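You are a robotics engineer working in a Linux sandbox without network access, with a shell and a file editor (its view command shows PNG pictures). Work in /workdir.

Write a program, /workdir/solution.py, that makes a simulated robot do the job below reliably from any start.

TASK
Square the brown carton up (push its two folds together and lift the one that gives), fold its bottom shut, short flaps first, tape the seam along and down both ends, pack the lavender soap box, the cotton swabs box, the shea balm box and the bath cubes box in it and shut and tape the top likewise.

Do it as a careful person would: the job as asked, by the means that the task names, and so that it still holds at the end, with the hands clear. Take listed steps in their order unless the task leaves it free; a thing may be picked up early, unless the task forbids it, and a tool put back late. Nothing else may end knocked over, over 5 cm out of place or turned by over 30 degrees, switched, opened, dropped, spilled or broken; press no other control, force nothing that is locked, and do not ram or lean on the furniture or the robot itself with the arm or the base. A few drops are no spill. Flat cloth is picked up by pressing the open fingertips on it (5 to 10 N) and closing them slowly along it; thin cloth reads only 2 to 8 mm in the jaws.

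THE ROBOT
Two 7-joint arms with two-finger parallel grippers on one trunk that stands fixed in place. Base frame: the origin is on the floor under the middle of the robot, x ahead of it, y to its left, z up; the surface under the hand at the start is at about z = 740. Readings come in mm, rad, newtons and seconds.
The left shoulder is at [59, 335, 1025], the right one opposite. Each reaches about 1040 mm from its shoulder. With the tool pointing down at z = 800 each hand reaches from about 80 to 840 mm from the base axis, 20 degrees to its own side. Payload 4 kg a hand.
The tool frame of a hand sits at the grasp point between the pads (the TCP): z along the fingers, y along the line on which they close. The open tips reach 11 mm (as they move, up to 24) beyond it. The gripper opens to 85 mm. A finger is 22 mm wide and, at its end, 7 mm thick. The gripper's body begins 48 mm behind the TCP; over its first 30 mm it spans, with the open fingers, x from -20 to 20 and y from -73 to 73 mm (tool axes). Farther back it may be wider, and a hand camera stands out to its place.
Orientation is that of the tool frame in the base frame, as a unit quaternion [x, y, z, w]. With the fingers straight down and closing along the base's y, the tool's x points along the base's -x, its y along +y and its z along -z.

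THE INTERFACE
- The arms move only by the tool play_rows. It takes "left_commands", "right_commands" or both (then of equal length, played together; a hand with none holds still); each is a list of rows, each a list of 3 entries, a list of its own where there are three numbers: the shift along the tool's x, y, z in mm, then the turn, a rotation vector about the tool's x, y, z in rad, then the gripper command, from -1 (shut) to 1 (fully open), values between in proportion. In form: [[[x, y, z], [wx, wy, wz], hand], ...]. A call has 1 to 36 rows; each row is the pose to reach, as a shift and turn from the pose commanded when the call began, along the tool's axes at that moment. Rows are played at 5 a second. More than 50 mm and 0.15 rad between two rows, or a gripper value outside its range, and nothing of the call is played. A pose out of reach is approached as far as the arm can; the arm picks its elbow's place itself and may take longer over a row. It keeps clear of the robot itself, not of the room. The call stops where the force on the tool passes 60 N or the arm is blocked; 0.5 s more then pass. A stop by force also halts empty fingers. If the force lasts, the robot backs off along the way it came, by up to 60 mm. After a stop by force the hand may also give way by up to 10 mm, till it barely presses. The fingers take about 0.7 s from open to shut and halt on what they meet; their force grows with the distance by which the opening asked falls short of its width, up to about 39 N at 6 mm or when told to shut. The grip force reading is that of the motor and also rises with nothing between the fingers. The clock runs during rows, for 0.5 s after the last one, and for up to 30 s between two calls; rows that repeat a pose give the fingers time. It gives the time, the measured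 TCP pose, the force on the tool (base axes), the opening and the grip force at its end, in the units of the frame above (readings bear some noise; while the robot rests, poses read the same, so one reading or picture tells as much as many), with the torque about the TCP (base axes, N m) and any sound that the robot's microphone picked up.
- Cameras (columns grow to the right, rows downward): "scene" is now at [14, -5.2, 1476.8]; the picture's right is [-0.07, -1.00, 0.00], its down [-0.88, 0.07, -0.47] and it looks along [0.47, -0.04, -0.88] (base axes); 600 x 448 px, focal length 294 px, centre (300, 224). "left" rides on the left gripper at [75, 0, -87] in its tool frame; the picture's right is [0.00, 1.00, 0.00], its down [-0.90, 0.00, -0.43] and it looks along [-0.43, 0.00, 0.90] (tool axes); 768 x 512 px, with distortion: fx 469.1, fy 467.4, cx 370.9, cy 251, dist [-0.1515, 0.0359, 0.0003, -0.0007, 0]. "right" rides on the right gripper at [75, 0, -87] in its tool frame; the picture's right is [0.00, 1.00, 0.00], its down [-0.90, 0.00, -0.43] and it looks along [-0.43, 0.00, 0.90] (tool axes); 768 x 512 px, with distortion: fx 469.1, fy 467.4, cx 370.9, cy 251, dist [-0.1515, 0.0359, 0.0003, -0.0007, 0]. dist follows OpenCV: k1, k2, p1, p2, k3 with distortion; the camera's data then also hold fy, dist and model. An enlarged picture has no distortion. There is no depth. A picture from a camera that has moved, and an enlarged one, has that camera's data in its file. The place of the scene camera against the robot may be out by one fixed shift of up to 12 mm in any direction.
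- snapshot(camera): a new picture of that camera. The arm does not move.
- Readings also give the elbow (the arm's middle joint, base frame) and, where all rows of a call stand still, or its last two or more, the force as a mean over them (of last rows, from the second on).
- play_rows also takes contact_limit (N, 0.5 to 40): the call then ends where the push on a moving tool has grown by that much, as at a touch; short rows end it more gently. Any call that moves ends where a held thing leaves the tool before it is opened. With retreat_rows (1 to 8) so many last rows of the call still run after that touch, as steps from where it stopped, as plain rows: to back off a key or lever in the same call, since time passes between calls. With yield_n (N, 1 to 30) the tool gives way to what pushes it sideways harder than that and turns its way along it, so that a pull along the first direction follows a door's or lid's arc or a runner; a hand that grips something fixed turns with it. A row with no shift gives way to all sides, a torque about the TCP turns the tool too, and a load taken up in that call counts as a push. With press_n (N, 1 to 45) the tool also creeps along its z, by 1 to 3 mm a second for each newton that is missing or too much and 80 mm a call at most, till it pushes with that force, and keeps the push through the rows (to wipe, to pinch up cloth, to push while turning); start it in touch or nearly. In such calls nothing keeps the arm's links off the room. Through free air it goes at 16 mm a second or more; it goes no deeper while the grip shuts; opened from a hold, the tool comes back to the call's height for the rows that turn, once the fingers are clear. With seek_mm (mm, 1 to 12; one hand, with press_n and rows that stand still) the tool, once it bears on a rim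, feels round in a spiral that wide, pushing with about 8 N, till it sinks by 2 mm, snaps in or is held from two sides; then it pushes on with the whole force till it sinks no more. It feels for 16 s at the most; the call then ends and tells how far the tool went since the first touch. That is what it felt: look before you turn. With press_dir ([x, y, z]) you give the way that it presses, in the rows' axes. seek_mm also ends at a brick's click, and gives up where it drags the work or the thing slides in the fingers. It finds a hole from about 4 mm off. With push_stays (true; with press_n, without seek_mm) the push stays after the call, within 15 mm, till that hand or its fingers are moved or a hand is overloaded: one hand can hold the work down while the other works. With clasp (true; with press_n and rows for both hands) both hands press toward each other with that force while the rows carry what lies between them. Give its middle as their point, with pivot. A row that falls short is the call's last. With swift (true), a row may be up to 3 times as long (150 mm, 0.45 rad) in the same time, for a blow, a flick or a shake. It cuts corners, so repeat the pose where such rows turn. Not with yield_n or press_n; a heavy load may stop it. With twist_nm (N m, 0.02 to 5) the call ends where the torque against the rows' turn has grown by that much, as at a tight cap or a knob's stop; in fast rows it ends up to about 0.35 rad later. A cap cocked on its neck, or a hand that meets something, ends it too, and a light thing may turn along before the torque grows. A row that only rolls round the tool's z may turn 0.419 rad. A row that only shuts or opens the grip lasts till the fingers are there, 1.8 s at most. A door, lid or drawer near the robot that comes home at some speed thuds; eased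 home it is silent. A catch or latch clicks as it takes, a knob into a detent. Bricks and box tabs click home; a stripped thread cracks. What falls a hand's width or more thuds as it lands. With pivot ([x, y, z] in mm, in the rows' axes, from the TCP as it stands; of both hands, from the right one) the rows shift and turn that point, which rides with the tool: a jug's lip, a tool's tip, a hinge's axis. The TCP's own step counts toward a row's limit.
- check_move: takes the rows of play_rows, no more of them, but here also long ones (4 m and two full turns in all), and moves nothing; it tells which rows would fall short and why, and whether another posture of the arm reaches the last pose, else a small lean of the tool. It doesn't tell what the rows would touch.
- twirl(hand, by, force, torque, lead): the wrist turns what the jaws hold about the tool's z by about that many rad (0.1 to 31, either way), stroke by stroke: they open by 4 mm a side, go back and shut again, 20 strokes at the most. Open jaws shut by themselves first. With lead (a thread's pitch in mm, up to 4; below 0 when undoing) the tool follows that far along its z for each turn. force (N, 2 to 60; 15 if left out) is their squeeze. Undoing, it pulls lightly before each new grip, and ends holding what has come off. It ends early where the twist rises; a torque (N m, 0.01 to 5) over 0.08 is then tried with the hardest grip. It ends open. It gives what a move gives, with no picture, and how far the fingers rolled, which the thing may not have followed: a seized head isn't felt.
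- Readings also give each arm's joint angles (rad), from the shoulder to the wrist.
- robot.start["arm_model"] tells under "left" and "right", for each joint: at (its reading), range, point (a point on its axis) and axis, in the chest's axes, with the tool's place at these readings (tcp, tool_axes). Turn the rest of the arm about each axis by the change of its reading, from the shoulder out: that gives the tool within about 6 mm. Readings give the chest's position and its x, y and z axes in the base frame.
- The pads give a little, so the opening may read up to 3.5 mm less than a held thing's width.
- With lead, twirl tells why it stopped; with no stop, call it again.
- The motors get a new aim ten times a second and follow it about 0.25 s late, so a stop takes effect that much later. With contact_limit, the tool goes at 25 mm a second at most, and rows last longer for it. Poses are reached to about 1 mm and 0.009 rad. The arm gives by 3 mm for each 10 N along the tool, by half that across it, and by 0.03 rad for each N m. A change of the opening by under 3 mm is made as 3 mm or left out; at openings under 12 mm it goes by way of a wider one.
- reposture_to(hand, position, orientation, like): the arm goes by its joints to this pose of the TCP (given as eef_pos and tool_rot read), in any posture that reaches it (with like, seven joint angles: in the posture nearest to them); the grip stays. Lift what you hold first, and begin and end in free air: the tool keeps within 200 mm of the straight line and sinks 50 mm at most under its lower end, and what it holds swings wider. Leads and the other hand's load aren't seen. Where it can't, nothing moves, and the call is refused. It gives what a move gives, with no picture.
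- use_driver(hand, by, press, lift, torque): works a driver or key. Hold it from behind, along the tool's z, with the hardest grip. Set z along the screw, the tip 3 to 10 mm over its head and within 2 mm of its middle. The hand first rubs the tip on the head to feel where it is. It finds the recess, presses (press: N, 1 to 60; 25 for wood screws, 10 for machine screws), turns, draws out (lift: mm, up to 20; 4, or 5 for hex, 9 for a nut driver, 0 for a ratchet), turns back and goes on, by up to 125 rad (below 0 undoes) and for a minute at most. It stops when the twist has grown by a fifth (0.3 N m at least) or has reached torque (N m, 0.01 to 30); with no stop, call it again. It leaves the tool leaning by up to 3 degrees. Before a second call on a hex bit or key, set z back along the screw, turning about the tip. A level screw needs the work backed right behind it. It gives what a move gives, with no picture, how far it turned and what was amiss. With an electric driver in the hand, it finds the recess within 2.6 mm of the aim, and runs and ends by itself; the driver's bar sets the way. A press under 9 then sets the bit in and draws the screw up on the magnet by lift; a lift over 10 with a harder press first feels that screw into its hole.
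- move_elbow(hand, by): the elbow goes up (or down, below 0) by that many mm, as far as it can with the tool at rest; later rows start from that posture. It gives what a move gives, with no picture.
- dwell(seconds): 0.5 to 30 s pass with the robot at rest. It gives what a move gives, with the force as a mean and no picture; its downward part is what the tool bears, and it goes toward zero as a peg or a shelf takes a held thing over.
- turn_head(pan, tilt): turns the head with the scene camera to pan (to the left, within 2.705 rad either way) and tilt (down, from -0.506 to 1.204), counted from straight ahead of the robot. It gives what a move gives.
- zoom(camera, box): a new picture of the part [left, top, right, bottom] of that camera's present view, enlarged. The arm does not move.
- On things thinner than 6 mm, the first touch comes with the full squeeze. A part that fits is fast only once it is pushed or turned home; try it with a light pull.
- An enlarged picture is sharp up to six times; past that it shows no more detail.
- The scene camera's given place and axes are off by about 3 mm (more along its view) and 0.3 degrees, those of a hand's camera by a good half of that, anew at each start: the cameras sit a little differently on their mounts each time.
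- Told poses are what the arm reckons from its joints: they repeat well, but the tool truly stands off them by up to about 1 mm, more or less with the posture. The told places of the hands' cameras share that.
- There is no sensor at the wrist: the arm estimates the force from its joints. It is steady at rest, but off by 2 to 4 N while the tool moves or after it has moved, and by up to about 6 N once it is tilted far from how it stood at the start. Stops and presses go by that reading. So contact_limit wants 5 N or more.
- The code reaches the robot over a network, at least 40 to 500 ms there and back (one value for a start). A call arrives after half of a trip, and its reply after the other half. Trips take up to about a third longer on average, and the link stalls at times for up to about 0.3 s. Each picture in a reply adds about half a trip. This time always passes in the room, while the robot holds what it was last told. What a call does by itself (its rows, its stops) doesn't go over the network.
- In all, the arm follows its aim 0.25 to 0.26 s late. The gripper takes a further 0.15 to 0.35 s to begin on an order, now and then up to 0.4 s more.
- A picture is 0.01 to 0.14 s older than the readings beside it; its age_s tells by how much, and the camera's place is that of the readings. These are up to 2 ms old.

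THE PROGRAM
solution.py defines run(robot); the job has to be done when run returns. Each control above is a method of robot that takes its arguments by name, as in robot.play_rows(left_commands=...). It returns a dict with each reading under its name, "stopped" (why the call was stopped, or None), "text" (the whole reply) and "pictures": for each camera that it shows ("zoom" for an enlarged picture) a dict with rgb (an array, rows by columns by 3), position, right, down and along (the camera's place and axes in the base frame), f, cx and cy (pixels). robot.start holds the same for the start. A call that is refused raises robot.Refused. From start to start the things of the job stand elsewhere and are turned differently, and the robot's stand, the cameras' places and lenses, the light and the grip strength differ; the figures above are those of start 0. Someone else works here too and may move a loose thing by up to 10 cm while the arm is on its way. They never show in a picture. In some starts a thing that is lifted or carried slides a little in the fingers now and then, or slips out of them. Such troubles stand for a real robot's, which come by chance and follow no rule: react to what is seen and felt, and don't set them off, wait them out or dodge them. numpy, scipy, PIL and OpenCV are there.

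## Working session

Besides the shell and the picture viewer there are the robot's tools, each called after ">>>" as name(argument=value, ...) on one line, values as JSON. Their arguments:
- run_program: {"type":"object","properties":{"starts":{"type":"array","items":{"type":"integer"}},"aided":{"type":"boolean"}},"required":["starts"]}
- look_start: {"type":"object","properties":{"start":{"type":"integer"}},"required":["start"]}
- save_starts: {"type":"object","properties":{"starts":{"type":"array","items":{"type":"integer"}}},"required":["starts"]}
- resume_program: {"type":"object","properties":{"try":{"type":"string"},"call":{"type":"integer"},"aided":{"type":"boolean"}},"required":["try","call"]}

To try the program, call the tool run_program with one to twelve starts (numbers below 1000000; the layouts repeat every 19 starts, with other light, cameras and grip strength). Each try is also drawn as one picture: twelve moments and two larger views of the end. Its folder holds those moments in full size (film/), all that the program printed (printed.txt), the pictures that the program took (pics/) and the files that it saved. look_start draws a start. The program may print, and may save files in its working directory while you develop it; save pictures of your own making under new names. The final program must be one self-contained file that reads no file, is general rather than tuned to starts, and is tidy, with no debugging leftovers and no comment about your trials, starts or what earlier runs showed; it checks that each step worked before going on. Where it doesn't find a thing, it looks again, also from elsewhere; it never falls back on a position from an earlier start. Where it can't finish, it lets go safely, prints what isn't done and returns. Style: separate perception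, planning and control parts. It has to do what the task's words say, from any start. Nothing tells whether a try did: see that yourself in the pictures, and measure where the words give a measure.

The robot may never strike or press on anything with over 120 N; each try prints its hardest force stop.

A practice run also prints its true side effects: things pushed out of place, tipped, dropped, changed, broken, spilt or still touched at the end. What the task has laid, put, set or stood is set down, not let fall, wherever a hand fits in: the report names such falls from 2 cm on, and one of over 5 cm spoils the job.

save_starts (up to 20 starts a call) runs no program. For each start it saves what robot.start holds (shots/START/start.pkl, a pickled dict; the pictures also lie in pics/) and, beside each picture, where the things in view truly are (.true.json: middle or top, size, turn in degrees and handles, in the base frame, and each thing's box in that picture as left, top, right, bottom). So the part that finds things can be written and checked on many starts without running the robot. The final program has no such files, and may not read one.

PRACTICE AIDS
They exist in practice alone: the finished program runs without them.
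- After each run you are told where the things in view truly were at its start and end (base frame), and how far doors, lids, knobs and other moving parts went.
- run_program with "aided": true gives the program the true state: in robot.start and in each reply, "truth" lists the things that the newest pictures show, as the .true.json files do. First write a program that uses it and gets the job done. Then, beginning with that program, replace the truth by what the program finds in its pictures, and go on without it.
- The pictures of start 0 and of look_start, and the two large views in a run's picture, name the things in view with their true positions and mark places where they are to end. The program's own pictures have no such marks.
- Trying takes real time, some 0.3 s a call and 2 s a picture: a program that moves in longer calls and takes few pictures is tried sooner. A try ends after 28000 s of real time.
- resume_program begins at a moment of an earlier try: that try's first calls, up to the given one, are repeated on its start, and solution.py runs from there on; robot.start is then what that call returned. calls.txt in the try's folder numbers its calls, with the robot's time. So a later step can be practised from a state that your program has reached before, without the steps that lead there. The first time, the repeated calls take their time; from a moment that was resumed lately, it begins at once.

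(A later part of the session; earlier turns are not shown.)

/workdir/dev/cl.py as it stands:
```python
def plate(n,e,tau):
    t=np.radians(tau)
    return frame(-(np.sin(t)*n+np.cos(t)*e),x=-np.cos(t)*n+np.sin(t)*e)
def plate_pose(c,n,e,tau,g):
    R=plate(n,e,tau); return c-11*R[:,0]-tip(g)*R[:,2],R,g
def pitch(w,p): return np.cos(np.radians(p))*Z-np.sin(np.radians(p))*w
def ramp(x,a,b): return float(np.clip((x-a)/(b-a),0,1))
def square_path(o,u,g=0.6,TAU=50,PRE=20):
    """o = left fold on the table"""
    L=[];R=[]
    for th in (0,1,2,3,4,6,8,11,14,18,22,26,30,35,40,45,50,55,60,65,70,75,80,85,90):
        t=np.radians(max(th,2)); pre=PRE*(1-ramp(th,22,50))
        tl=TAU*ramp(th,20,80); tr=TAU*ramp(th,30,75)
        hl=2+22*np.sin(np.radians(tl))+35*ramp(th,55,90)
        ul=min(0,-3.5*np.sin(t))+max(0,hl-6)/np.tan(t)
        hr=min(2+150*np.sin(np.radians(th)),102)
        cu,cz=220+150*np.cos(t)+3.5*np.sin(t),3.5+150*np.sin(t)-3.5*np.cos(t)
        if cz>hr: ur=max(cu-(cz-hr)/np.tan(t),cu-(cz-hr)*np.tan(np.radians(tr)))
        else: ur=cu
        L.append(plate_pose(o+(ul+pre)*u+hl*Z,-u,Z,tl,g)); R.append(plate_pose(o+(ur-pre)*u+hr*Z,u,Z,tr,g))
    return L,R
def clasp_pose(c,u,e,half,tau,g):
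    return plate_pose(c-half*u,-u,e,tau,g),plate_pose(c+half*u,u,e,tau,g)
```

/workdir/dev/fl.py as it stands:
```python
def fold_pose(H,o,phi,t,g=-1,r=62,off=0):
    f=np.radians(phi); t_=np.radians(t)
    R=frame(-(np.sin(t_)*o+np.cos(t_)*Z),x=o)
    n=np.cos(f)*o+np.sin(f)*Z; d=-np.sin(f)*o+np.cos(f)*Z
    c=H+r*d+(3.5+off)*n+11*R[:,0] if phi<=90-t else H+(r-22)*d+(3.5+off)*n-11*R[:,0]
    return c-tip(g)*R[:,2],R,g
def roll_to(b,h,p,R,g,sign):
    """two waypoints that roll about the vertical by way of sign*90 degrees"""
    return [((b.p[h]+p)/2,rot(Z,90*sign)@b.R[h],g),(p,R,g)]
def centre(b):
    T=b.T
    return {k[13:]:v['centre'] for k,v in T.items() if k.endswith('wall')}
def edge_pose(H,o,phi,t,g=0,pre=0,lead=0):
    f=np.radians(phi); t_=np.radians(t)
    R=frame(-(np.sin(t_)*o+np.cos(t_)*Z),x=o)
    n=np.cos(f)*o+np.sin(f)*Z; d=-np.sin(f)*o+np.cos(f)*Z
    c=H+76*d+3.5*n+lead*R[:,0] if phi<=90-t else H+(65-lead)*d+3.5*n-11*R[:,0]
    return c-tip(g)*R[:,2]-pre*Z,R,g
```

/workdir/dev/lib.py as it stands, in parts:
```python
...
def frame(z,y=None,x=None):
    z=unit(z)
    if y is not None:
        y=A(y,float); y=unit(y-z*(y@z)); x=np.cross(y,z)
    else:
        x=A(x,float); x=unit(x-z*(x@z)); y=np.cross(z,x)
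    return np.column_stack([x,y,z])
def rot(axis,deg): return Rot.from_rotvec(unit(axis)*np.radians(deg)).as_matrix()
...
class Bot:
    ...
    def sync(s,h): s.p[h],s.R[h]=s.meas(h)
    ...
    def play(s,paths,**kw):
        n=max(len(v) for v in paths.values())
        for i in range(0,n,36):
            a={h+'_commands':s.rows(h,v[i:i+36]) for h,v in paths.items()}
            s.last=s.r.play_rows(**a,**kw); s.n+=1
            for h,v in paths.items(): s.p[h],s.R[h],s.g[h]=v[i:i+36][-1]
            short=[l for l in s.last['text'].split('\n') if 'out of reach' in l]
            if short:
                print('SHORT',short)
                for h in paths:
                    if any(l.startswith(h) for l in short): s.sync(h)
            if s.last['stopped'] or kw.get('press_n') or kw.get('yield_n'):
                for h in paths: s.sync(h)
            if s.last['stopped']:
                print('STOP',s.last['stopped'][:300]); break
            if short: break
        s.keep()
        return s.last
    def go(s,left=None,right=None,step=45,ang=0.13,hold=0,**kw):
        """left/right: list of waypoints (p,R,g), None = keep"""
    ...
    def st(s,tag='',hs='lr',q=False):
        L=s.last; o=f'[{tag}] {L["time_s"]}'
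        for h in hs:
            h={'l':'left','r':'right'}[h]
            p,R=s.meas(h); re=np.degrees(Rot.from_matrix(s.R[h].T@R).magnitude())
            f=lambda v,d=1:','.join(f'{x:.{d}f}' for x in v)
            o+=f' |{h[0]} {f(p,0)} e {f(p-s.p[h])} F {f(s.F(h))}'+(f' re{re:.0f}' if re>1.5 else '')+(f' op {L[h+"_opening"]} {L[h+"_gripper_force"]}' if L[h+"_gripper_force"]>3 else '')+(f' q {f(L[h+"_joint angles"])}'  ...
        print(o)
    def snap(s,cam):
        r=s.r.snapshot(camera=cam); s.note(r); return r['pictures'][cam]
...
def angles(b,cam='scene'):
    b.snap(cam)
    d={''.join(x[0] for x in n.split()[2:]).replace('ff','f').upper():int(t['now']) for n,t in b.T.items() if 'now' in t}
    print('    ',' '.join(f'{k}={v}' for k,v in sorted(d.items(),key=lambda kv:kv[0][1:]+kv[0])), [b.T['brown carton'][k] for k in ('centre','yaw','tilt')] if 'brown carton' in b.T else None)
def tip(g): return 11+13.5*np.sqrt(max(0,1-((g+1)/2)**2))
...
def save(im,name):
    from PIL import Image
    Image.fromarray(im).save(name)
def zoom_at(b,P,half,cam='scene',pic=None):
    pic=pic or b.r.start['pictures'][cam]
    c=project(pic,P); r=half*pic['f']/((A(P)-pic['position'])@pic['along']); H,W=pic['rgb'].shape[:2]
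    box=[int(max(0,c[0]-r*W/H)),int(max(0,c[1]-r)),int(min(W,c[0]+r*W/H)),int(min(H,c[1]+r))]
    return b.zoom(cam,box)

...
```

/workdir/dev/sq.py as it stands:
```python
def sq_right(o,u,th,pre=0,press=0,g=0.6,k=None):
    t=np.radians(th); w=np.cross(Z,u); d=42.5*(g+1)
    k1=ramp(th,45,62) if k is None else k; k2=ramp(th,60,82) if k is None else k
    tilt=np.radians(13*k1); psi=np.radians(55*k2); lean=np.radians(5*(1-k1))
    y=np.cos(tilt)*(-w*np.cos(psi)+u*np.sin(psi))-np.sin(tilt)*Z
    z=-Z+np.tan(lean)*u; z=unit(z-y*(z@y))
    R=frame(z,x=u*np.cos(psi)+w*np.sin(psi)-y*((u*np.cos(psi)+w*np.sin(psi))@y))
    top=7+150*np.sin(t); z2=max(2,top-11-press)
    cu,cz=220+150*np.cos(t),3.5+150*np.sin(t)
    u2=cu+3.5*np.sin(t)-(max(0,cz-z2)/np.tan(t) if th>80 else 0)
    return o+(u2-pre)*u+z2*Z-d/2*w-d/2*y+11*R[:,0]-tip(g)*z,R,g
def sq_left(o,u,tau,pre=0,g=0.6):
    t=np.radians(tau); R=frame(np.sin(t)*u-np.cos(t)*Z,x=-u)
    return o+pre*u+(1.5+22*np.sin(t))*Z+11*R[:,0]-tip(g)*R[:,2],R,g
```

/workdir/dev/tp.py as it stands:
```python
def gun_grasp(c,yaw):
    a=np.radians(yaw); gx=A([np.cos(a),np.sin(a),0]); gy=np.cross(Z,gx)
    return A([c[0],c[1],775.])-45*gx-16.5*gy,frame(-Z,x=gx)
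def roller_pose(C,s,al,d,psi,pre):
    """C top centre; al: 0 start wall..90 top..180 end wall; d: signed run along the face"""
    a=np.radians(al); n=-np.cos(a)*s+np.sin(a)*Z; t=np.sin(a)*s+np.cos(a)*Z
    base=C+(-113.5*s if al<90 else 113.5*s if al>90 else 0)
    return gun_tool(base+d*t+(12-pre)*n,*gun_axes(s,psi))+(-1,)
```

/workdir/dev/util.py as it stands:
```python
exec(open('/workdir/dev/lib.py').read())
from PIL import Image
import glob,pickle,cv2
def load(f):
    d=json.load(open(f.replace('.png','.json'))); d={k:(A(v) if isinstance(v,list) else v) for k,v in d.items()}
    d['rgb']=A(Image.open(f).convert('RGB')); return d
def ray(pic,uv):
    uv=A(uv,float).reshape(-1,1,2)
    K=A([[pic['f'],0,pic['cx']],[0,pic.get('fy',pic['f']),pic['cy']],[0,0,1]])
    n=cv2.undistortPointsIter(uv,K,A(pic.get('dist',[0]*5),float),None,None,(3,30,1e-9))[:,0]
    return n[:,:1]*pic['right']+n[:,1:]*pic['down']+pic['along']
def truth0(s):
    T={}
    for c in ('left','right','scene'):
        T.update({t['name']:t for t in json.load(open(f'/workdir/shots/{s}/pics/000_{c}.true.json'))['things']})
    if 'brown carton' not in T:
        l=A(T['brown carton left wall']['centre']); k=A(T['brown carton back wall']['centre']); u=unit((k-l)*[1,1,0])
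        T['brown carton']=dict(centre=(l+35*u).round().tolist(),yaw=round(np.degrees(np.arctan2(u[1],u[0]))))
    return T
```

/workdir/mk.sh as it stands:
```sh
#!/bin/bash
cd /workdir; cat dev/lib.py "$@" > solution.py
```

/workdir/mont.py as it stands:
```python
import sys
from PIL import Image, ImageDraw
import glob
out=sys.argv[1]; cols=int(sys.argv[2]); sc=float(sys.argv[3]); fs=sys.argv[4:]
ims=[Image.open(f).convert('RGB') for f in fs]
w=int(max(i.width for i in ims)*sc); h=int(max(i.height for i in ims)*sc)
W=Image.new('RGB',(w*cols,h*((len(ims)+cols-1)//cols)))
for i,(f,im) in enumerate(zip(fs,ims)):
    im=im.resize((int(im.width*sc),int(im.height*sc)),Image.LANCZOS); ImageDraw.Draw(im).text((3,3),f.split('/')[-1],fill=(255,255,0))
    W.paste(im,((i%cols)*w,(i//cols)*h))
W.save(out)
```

>>> resume_program(try="runs/037_start0", call=74, aided=true)

```text
start 0: the program ran to its end; ended at 205 s after 11 calls; force stops 0; side effects: care carton back bottom is still touched; care carton front bottom is still touched; wp gun is still touched; picture: runs/038_start0/film.png
truly, at the start (base frame, mm): brown carton middle [529.0, -145.0, 742.0], turned -95.0 degrees; lavender soap box middle [592.0, 80.0, 761.0], turned 34.0 degrees; brown carton inside top [484.0, -141.0, 818.0], turned -95.0 degrees; cotton swabs box middle [592.0, 238.0, 764.0], turned 34.0 degrees; shea balm box middle [666.0, 131.0, 764.0], turned 34.0 degrees; bath cubes box middle [518.0, 187.0, 762.0], turned 34.0 degrees; grey goods tray middle [592.0, 159.0, 746.0], turned 34.0 degrees; brown carton left wall middle [532.0, -110.0, 748.0], turned to 2.0 degrees (shut 90.0, open 0.0); brown carton back wall middle [515.0, -294.0, 751.0], turned to 178.0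 degrees (shut 90.0, open 0.0); brown carton front bottom flap middle [440.0, -136.0, 742.0], turned to 0.0 degrees (shut 90.0, open 0.0); brown carton left bottom flap middle [448.0, -102.0, 748.0], turned to 0.0 degrees (shut 90.0, open 0.0); brown carton back bottom flap middle [426.0, -286.0, 751.0], turned to 0.0 degrees (shut 90.0, open 0.0); brown carton front top flap middle [617.0, -153.0, 742.0], turned to 0.0 degrees (shut 90.0, open 0.0); brown carton left top flap middle [617.0, -118.0, 748.0], turned to 0.0 degrees (shut 90.0, open 0.0); brown carton back top flap middle [603.0, -303.0, 751.0], turned to 0.0 degrees (shut 90.0, open 0.0); carton leaflet middle [877.0, -251.0, 873.0], turned -92.0 degrees
truly, at the end (base frame, mm): brown carton middle [437.0, -341.0, 866.0], turned 0.0 degrees; brown carton inside top [437.0, -265.0, 911.0], turned 0.0 degrees; bath cubes box middle [518.0, 187.0, 762.0], turned 34.0 degrees; brown carton left bottom flap middle [367.0, -266.0, 913.0], turned to 90.0 degrees (shut 90.0, open 0.0); brown carton front bottom flap middle [437.0, -303.0, 917.0], turned to 90.3 degrees (shut 90.0, open 0.0); brown carton back bottom flap middle [444.0, -226.0, 917.0], turned to 90.3 degrees (shut 90.0, open 0.0); red tape gun middle [518.0, -264.0, 1081.0], turned -1.0 degrees; brown carton left wall middle [329.0, -265.0, 866.0], turned to 87.4 degrees (shut 90.0, open 0.0); brown carton back wall middle [444.0, -188.0, 866.0], turned to 92.6 degrees (shut 90.0, open 0.0); brown carton right bottom flap middle [514.0, -263.0, 913.0], turned to 90.0 degrees (shut 90.0, open 0.0); brown carton left top flap middle [329.0, -265.0, 782.0], turned to -0.0 degrees (shut 90.0, open 0.0); brown carton back top flap middle [444.0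, -188.0, 778.0], turned to 0.8 degrees (shut 90.0, open 0.0)
truly, parts that move: brown carton left wall turns from 90 (shut) to 0 (open) degrees: 2 at the start, 2 to 87.4 on the way, 87.4 at the end; brown carton back wall turns from 90 (shut) to 0 (open) degrees: 178 at the start, 92.6 to 178 on the way, 92.6 at the end; brown carton front bottom flap turns from 90 (shut) to 0 (open) degrees: 0 at the start, 0 to 90.3 on the way, 90.3 at the end; brown carton left bottom flap turns from 90 (shut) to 0 (open) degrees: 0 at the start, 0 to 90 on the way, 90 at the end; brown carton back bottom flap turns from 90 (shut) to 0 (open) degrees: 0 at the start, 0 to 90.3 on the way, 90.3 at the end; brown carton front top flap turns from 90 (shut) to 0 (open) degrees: 0 at the start, 0 to 0 on the way, 0 at the end; brown carton left top flap turns from 90 (shut) to 0 (open) degrees: 0 at the start, 0 to 0 on the way, -0 at the end; brown carton back top flap turns from 90 (shut) to 0 (open) degrees: 0 at the start, 0 to 1.5 on the way, 0.8 at the end
state restored 182.4_385.7_-574.0.pkl [ 182.4  385.8 -573.9]
[near] 192.1 |l 386,-266,935 e 1.3,-2.1,9.8 F -1.9,1.5,14.6 op 73.8 6.3 q 1.1,0.9,-0.4,0.9,0.7,1.3,-1.4 |r 702,-269,1012 e -0.5,0.6,-0.3 F 1.9,-0.9,-3.1 op 22.0 38.8 q -0.5,1.3,-0.5,0.7,-1.0,1.7,-1.7
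[touch] 194.3 |l 386,-266,935 e 1.2,-2.1,9.8 F -2.0,1.5,14.7 op 73.8 6.3 |r 683,-271,1014 e 1.9,-0.8,1.8 F 6.7,-0.5,-4.6 re2 op 22.0 38.8
     BBF=90 FBF=90 LBF=90 RBF=90 BTF=0 LTF=0 BW=92 LW=87 [[437.0, -341.0, 866.0], 0.0, 90]
[up1] 196.8 |l 385,-266,935 e 0.7,-2.0,9.9 F -2.4,1.7,15.0 op 73.8 6.3 |r 683,-271,1040 e 1.4,-0.7,0.6 F 4.8,-0.5,-5.4 re2 op 22.0 39.0
[up2] 199.0 |l 386,-266,935 e 1.2,-1.9,9.9 F -1.6,1.2,13.9 op 73.8 6.0 |r 682,-270,1070 e 0.5,0.1,2.9 F 5.5,-0.9,-1.2 op 22.0 38.8
[corner] 202.0 |l 386,-266,935 e 1.2,-2.0,9.9 F -1.5,1.2,13.8 op 73.8 6.2 |r 520,-270,1117 e -0.4,0.4,0.7 F 1.1,0.1,-1.6 op 22.0 38.8
     BBF=90 FBF=90 LBF=90 RBF=90 BTF=0 LTF=0 BW=92 LW=87 [[437.0, -341.0, 866.0], 0.0, 90]
[top] 204.7 |l 386,-266,935 e 1.2,-2.0,9.9 F -1.5,1.3,13.8 op 73.8 6.2 |r 486,-270,1118 e -0.1,0.2,0.9 F 0.9,0.0,-2.5 op 22.0 39.0
['time_s: 204.7', 'head pan, tilt: [-0.075, 1.079]', 'heard: rip']
['bath cubes box', 'red tape gun']
```

View /workdir/runs/038_start0/film.png

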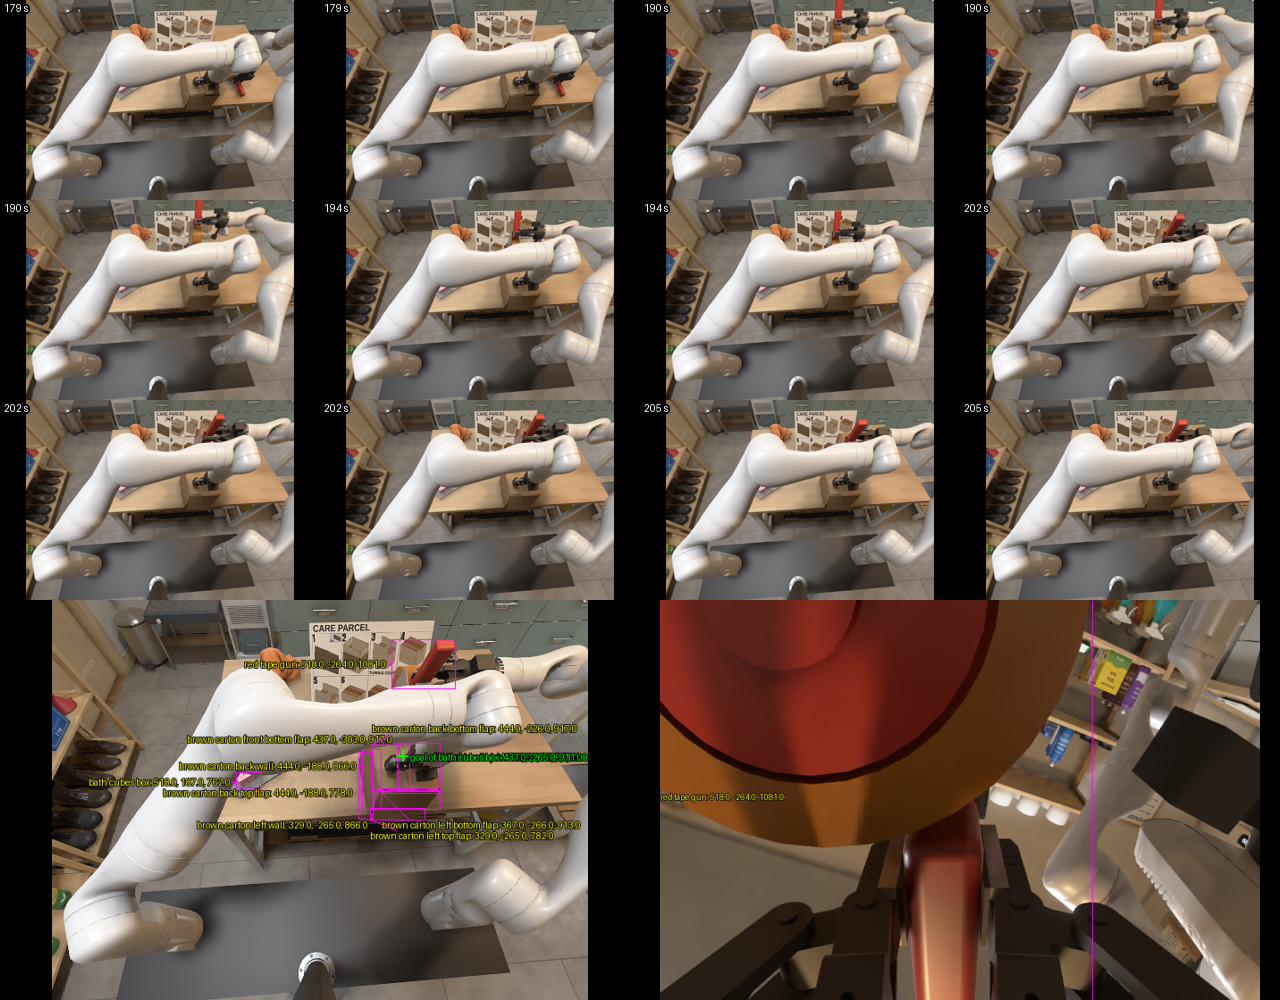

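```bash
cd /workdir; tail -3 runs/038_start0/calls.txt
```

```text
83 202.2 s snapshot
84 204.7 s play_rows
85 204.8 s zoom
```

```bash
cd /workdir; cat >> dev/lib.py <<'E'
def heard(b): return [l for l in b.last['text'].split('\n') if l.startswith('heard')]
E
cat > dev/e20.py <<'E'
def run(robot):
    b=Bot(robot); C=b.mem['C']; cam=b.mem['cam']; s=-X; w=Y
    rp=lambda *a: roller_pose(C,s,*a)
    P1=20
    b.go(right=rp(90,-80,P1,6),step=2,hold=2); b.st('press','r')
    b.go(left=(b.p['left']+Z*70+Y*30,),step=15); angles(b)
    RH=frame(rot(X,-45)@-Z,x=Y); H=C+w*45-11*RH[:,0]-tip(.7)*RH[:,2]
    b.go(left=(H+Z*90+Y*140,RH,0.7)); b.snap('left')
    b.go(left=[(H+Z*30,)]); b.go(left=(H-Z*12,),step=6,hold=2); b.st('hold2',q=True); angles(b)
    for d in (-20,50,110):
        b.go(right=rp(90,d,P1,6),step=8,hold=2); b.st(d,'r'); print(heard(b))
    zoom_at(b,C+Z*10,150,pic=cam)
    b.go(right=[rp(al,0,P1+40*(al-90)/90,5) for al in np.linspace(90.1,180,10)],step=30,ang=0.1,hold=2); b.st('corner'); print(heard(b)); angles(b)
    b.go(right=rp(180,55,60,5),step=6,hold=2); b.st('down',q=True); print(heard(b))
    zoom_at(b,C+s*100,130,pic=cam)
E
./mk.sh dev/cl.py dev/sq.py dev/fl.py dev/tp.py dev/e20.py
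```

```text
(no output)
```

>>> resume_program(try="runs/038_start0", call=85, aided=true)

```text
start 0: the program ran to its end; ended at 234 s after 16 calls; force stops 0; side effects: care carton back bottom is still touched; wp gun is still touched; picture: runs/039_start0/film.png
truly, at the start (base frame, mm): brown carton middle [529.0, -145.0, 742.0], turned -95.0 degrees; lavender soap box middle [592.0, 80.0, 761.0], turned 34.0 degrees; brown carton inside top [484.0, -141.0, 818.0], turned -95.0 degrees; cotton swabs box middle [592.0, 238.0, 764.0], turned 34.0 degrees; shea balm box middle [666.0, 131.0, 764.0], turned 34.0 degrees; bath cubes box middle [518.0, 187.0, 762.0], turned 34.0 degrees; grey goods tray middle [592.0, 159.0, 746.0], turned 34.0 degrees; brown carton left wall middle [532.0, -110.0, 748.0], turned to 2.0 degrees (shut 90.0, open 0.0); brown carton back wall middle [515.0, -294.0, 751.0], turned to 178.0 degrees (shut 90.0, open 0.0); brown carton front bottom flap middle [440.0, -136.0, 742.0], turned to 0.0 degrees (shut 90.0, open 0.0); brown carton left bottom flap middle [448.0, -102.0, 748.0], turned to 0.0 degrees (shut 90.0, open 0.0); brown carton back bottom flap middle [426.0, -286.0, 751.0], turned to 0.0 degrees (shut 90.0, open 0.0); brown carton front top flap middle [617.0, -153.0, 742.0], turned to 0.0 degrees (shut 90.0, open 0.0); brown carton left top flap middle [617.0, -118.0, 748.0], turned to 0.0 degrees (shut 90.0, open 0.0); brown carton back top flap middle [603.0, -303.0, 751.0], turned to 0.0 degrees (shut 90.0, open 0.0); carton leaflet middle [877.0, -251.0, 873.0], turned -92.0 degrees
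truly, at the end (base frame, mm): brown carton middle [440.0, -340.0, 866.0], turned 0.0 degrees; lavender soap box middle [592.0, 80.0, 761.0], turned 34.0 degrees; brown carton inside top [439.0, -264.0, 911.0], turned 0.0 degrees; cotton swabs box middle [592.0, 238.0, 764.0], turned 34.0 degrees; shea balm box middle [666.0, 131.0, 764.0], turned 34.0 degrees; bath cubes box middle [518.0, 187.0, 762.0], turned 34.0 degrees; brown carton back bottom flap middle [445.0, -225.0, 917.0], turned to 90.3 degrees (shut 90.0, open 0.0); red tape gun middle [220.0, -265.0, 983.0], turned -3.0 degrees; brown carton back wall middle [445.0, -187.0, 866.0], turned to 92.6 degrees (shut 90.0, open 0.0); brown carton front bottom flap middle [439.0, -302.0, 917.0], turned to 90.3 degrees (shut 90.0, open 0.0); brown carton left bottom flap middle [369.0, -265.0, 913.0], turned to 90.0 degrees (shut 90.0, open 0.0); brown carton right wall middle [554.0, -263.0, 866.0], turned to 87.4 degrees (shut 90.0, open 0.0); brown carton left wall middle [331.0, -264.0, 866.0], turned to 87.4 degrees (shut 90.0, open 0.0); brown carton back top flap middle [445.0, -188.0, 778.0], turned to 1.4 degrees (shut 90.0, open 0.0); brown carton right top flap middle [554.0, -263.0, 782.0], turned to -0.0 degrees (shut 90.0, open 0.0); brown carton left top flap middle [331.0, -264.0, 782.0], turned to -0.0 degrees (shut 90.0, open 0.0)
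truly, parts that move: brown carton left wall turns from 90 (shut) to 0 (open) degrees: 2 at the start, 2 to 87.4 on the way, 87.4 at the end; brown carton back wall turns from 90 (shut) to 0 (open) degrees: 178 at the start, 92.6 to 178 on the way, 92.6 at the end; brown carton front bottom flap turns from 90 (shut) to 0 (open) degrees: 0 at the start, 0 to 90.3 on the way, 90.3 at the end; brown carton left bottom flap turns from 90 (shut) to 0 (open) degrees: 0 at the start, 0 to 90 on the way, 90 at the end; brown carton back bottom flap turns from 90 (shut) to 0 (open) degrees: 0 at the start, 0 to 90.3 on the way, 90.3 at the end; brown carton front top flap turns from 90 (shut) to 0 (open) degrees: 0 at the start, 0 to 0 on the way, 0 at the end; brown carton left top flap turns from 90 (shut) to 0 (open) degrees: 0 at the start, 0 to 0 on the way, -0 at the end; brown carton back top flap turns from 90 (shut) to 0 (open) degrees: 0 at the start, 0 to 2.4 on the way, 1.4 at the end
state restored 204.7_385.8_-269.8.pkl [ 204.8  385.8 -269.6]
[press] 206.4 |r 485,-269,1118 e -1.2,0.7,3.9 F -0.1,-1.0,4.5 op 22.0 38.5
STOP stopped in row 4 (left hand): the held thing left the tool; the commanded pose is now the measured one
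     BBF=90 FBF=90 LBF=90 RBF=90 BTF=2 LTF=0 BW=92 LW=87 [[437.0, -339.0, 866.0], 0.0, 90]
[hold2] 217.7 |l 441,-214,937 e 0.4,-0.3,8.3 F -0.3,0.3,11.6 q 0.3,0.8,-0.6,1.6,-0.4,0.4,-1.9 |r 486,-269,1118 e -0.9,0.7,3.9 F 0.2,0.2,-3.2 op 22.0 38.8 q -0.9,0.8,-0.7,1.6,-0.9,1.6,-0.5
     BBF=90 FBF=90 LBF=90 BTF=1 LTF=0 RTF=0 BW=92 LW=87 RW=87 [[437.0, -340.0, 866.0], 0.0, 90]
[-20] 220.6 |r 426,-269,1118 e -0.7,1.1,4.0 F 0.9,0.2,-1.4 op 22.0 38.8
[]
[50] 223.4 |r 356,-269,1117 e -0.8,0.6,3.8 F 0.3,-0.5,-3.8 op 22.0 38.7
['heard: snap']
[110] 226.1 |r 296,-270,1118 e -0.7,0.3,3.9 F -0.1,-0.2,-4.3 op 22.0 38.8
[]
[corner] 229.4 |l 441,-214,937 e 0.4,-0.3,8.3 F -0.5,0.3,11.3 |r 173,-270,1046 e -0.5,0.0,3.9 F -0.2,0.0,-5.4 op 22.0 38.4
[]
     BBF=90 FBF=90 LBF=90 RBF=90 BTF=1 RTF=0 BW=92 LW=87 RW=87 [[437.0, -340.0, 866.0], 0.0, 90]
[down] 234.0 |l 442,-214,937 e 2.0,-0.2,8.2 F 0.5,0.4,11.3 q 0.3,0.8,-0.6,1.6,-0.4,0.4,-1.9 |r 173,-269,991 e -0.8,1.1,4.1 F 0.0,1.6,-1.3 op 22.0 38.0 q -1.2,0.9,-0.0,2.4,-0.4,1.4,1.1
['heard: rip']
```

```bash
cd /workdir; ls runs/039_start0/pics | grep png | tail -8; python3 mont.py v/a.png 2 1 $(ls runs/039_start0/pics/*left.png | tail -1) $(ls runs/039_start0/pics/*zoom*.png | tail -2) runs/039_start0/film/11*
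```

```text
115_zoom.png
118_scene.png
120_left.png
123_scene.png
127_zoom.png
130_scene.png
132_zoom.png
```

View /workdir/v/a.png

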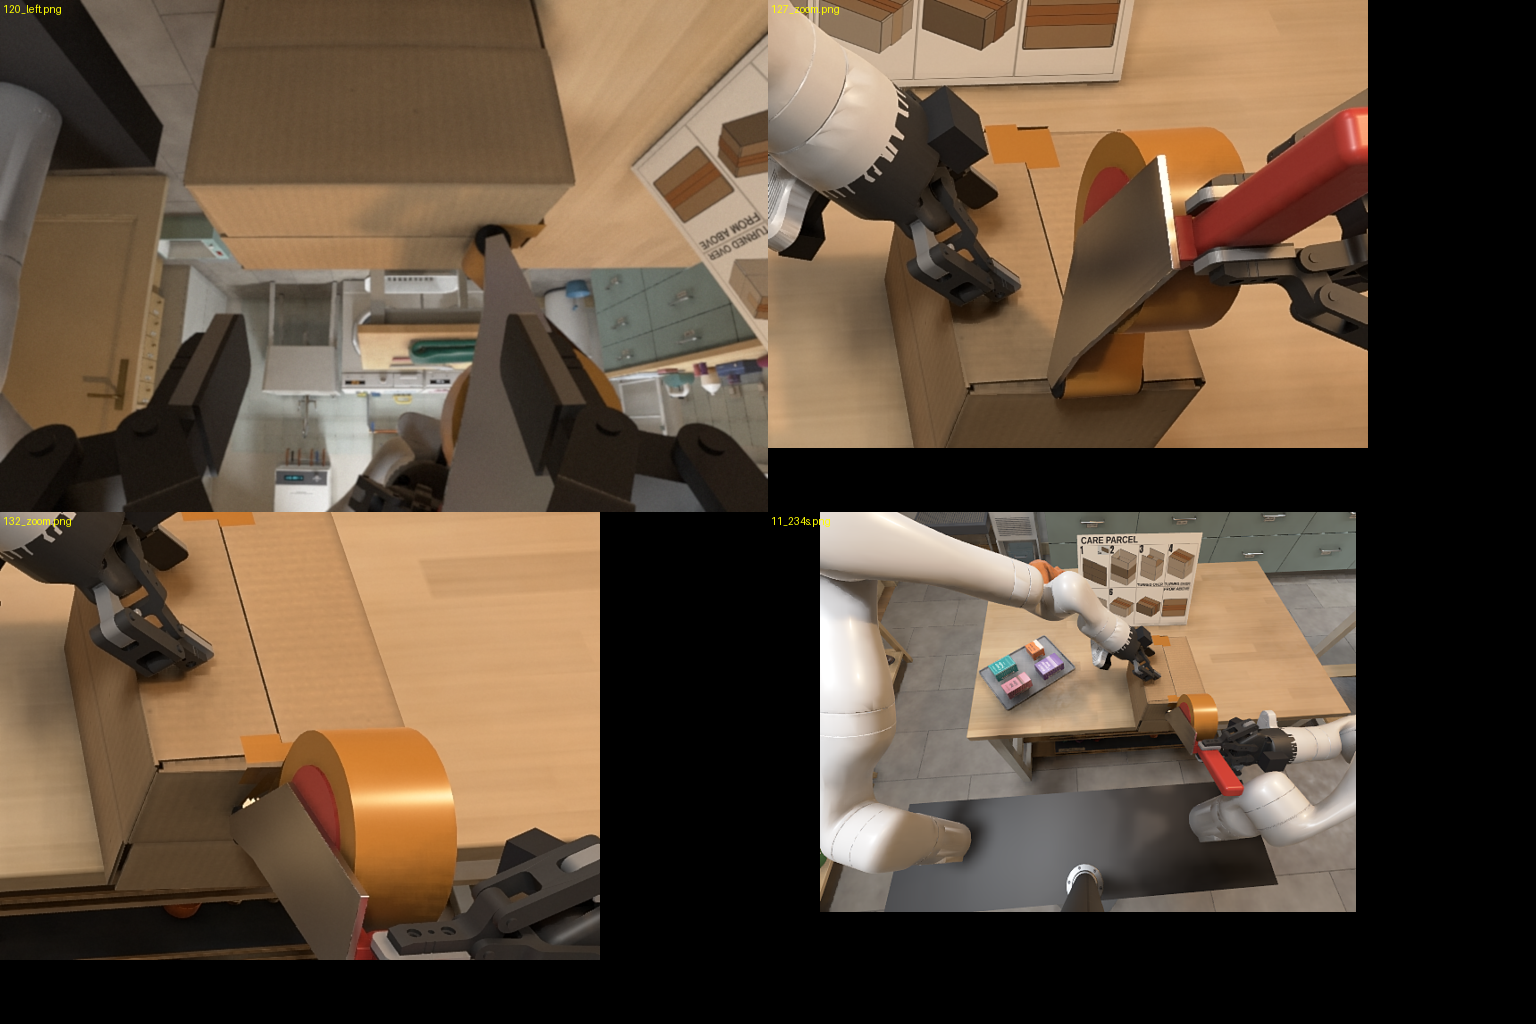

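```bash
cd /workdir
cat dev/lay.py; python3 dev/lay.py; ls -la v
```

```text
exec(open('dev/util.py').read())
import cv2,pickle
def rect(c,yaw,x0,x1,y0,y1):
    a=np.radians(yaw); u=A([np.cos(a),np.sin(a)]); w=A([-u[1],u[0]])
    return A([A(c[:2])+x*u+y*w for x,y in ((x0,y0),(x1,y0),(x1,y1),(x0,y1))])
def dens(P): return np.vstack([P[i]+np.linspace(0,1,60)[:,None]*(P[(i+1)%len(P)]-P[i]) for i in range(len(P))])
def dist(P,Q): return np.linalg.norm(dens(P)[:,None]-dens(Q)[None],axis=2).min()
ims=[]
for s in range(19):
    T=truth0(s)
    pic=pickle.load(open(f'shots/{s}/start.pkl','rb'))['pictures']['scene']
    im=np.ascontiguousarray(ortho(pic,A([1000,500,740.]),-Y,-X,(0,1350),(0,900),3))
    f=lambda P:np.int32(np.c_[(500-P[:,1])/3,(1000-P[:,0])/3])
    c=T['brown carton']; C=rect(c['centre'],c['yaw'],-110,260,-126,126)
    t=T.get('grey goods tray',dict(centre=[2000,0,0],yaw=0)); Tr=rect(t['centre'],t['yaw'],-100,100,-140,140)
    l=T.get('carton leaflet',dict(centre=[2000,0,0],yaw=0)); L=rect(l['centre'],l['yaw'],-210,210,-96,96)
    g=T.get('red tape gun'); G=rect(g['centre'],g['yaw'],-153,153,-62,62) if g else None
    for P in (C,Tr,L,G):
        if P is not None: cv2.polylines(im,[f(P)],True,(0,0,255),1)
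    cv2.putText(im,str(s),(5,20),0,0.7,(255,0,0),2)
    print(s,c['centre'][:2],c['yaw'],'tray %.0f'%dist(C,Tr),'leaf %.0f'%dist(C,L),'gun %.0f'%dist(C,G) if g else '')
    ims.append(im)
ims.append(ims[0]*0)
save(np.vstack([np.hstack(ims[i:i+4]) for i in range(0,20,4)]),'v/a.png')
0 [529.0, -145.0] -95.0 tray 27 leaf 124 
1 [463.0, -148.0] -121.0 tray 39 leaf 55 
2 [411.0, -220.0] -121.0 tray 186 leaf 69 
3 [440.0, -125.0] -90.0 tray 104 leaf 108 
4 [363.0, -181.0] -61 tray 33 leaf 23 gun 46
5 [545.0, -192.0] -56.0 tray 69 leaf 1024 gun 12
6 [450.0, -159.0] -106.0 tray 134 leaf 105 
7 [369.0, -83.0] -67.0 tray 63 leaf 14 
8 [390.0, -275.0] -90.0 tray 120 leaf 108 
9 [447.0, -163.0] -75.0 tray 47 leaf 13 
10 [403.0, -77.0] -98.0 tray 49 leaf 105 
11 [441.0, -196.0] -82.0 tray 58 leaf 6 
12 [436.0, -191.0] -91.0 tray 33 leaf 2 gun 35
13 [441.0, -168.0] -72.0 tray 27 leaf 1183 gun 38
14 [440.0, -129.0] -61.0 tray 123 leaf 1131 
15 [479.0, -196.0] -69.0 tray 62 leaf 32 
16 [404.0, -85.0] -92.0 tray 47 leaf 123 
17 [482.0, -231.0] -73.0 tray 33 leaf 1164 gun 57
18 [476.0, -121.0] -83.0 tray 114 leaf 50 
total 8804
drwxr-xr-x 2 agent agent    4096 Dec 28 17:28 .
drwxr-xr-x 8 agent agent    4096 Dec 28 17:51 ..
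-rw-r--r-- 1 agent agent 3343713 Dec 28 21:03 a.png
-rw-r--r-- 1 agent agent 4042149 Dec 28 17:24 all.png
-rw-r--r-- 1 agent agent 1616060 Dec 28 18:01 b.png
```

View /workdir/v/a.png

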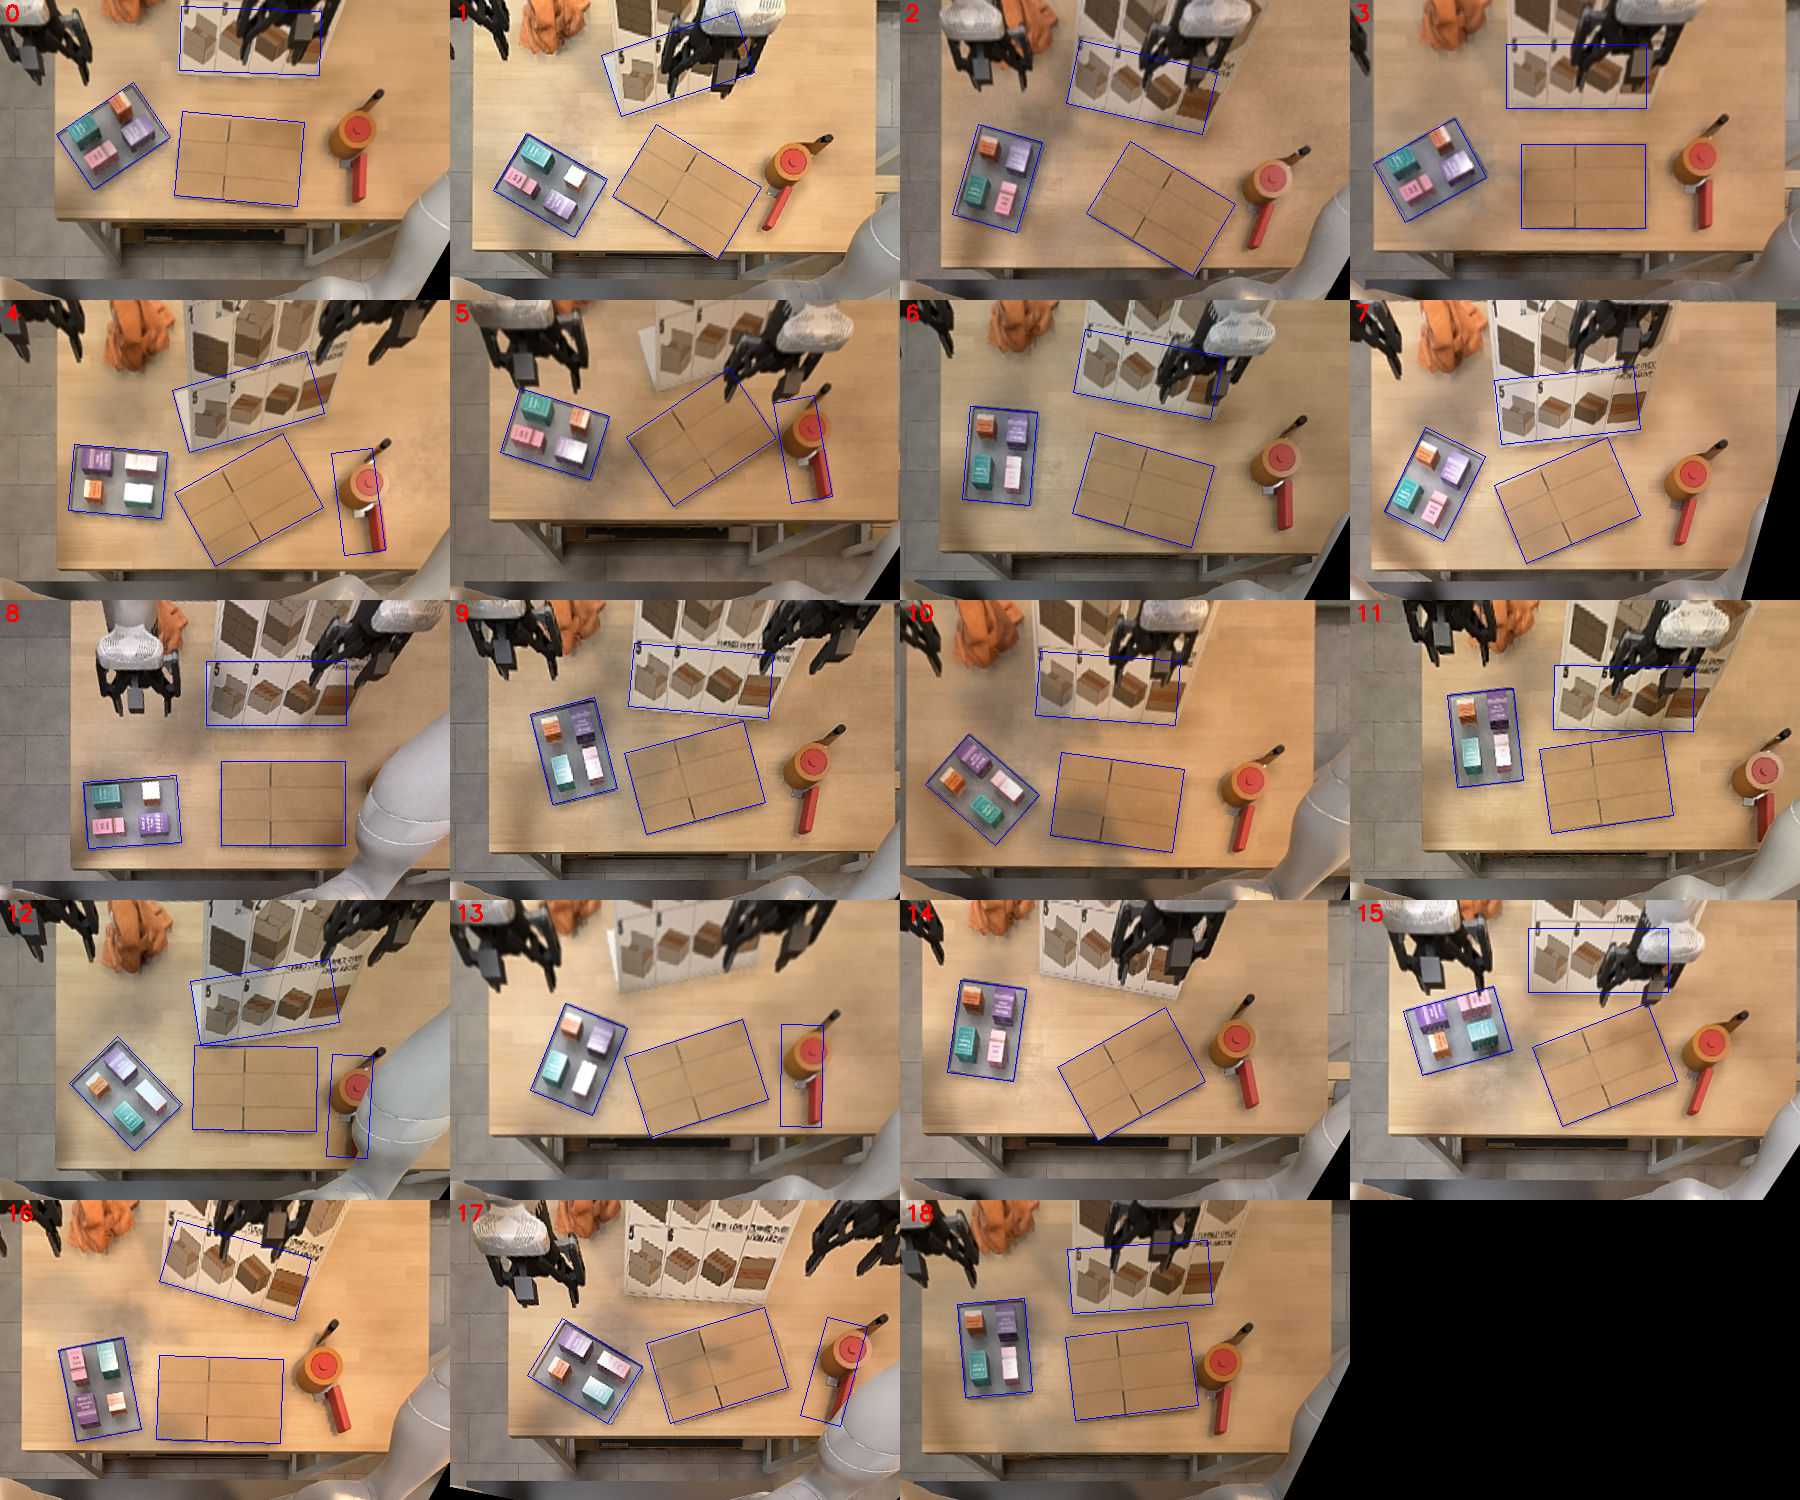

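```bash
cd /workdir
python3 - <<'E'
s=open('dev/lib.py').read()
s=s.replace("""            if s.last['stopped'] or kw.get('press_n') or kw.get('yield_n'):
                for h in paths: s.sync(h)""","""            if s.last['stopped'] or kw.get('press_n') or kw.get('yield_n'):
                for h in ('left','right'): s.sync(h)""")
open('dev/lib.py','w').write(s)
E
cat > dev/e20.py <<'E'
def run(robot):
    b=Bot(robot); C=b.mem['C']; cam=b.mem['cam']; s=-X; w=Y
    rp=lambda *a: roller_pose(C,s,*a)
    P1=20
    b.go(right=rp(90,-80,P1,6),step=2,hold=2); b.st('press','r')
    b.go(left=(b.p['left']+Z*70+Y*30,None,1),step=15)
    RH=frame(rot(X,-45)@-Z,x=Y); H=C+w*50+11*RH[:,0]*-1-tip(.7)*RH[:,2]
    b.go(left=[(H+Z*60+Y*40,RH,0.7),(H+Z*30,)]); b.go(left=(H-Z*14,),step=6,hold=2); b.st('hold2')
    for d in (0,110):
        b.go(right=rp(90,d,P1,6),step=8,hold=2); b.st(d,'r'); print(heard(b))
    b.go(right=[rp(al,0,P1+40*(al-90)/90,6) for al in np.linspace(90.1,180,10)],step=30,ang=0.1,hold=2); b.st('corner','r'); print(heard(b))
    b.go(right=rp(180,60,60,6),step=6,hold=2); b.st('down'); print(heard(b))
    for psi in (52,46,42,38,34,30):
        b.go(right=rp(180,60,psi,6),step=6,hold=2); b.st(psi,'r'); print(heard(b))
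        if 'snap' in str(heard(b)): break
    zoom_at(b,C+s*100,130,pic=cam)
    b.go(right=(b.p['right']+s*30+Z*40,),step=6); b.st('off','r'); print(heard(b))
    b.go(right=(b.p['right']+Z*80-Y*120,),step=10); b.st('off','r'); print(heard(b))
    b.go(left=(b.p['left']+Z*100+Y*200,None,1)); angles(b)
    save(zoom_at(b,C+s*30-Z*20,150,pic=cam)['rgb'],'/workdir/v/a.png')
E
./mk.sh dev/cl.py dev/sq.py dev/fl.py dev/tp.py dev/e20.py
```

```text
(no output)
```

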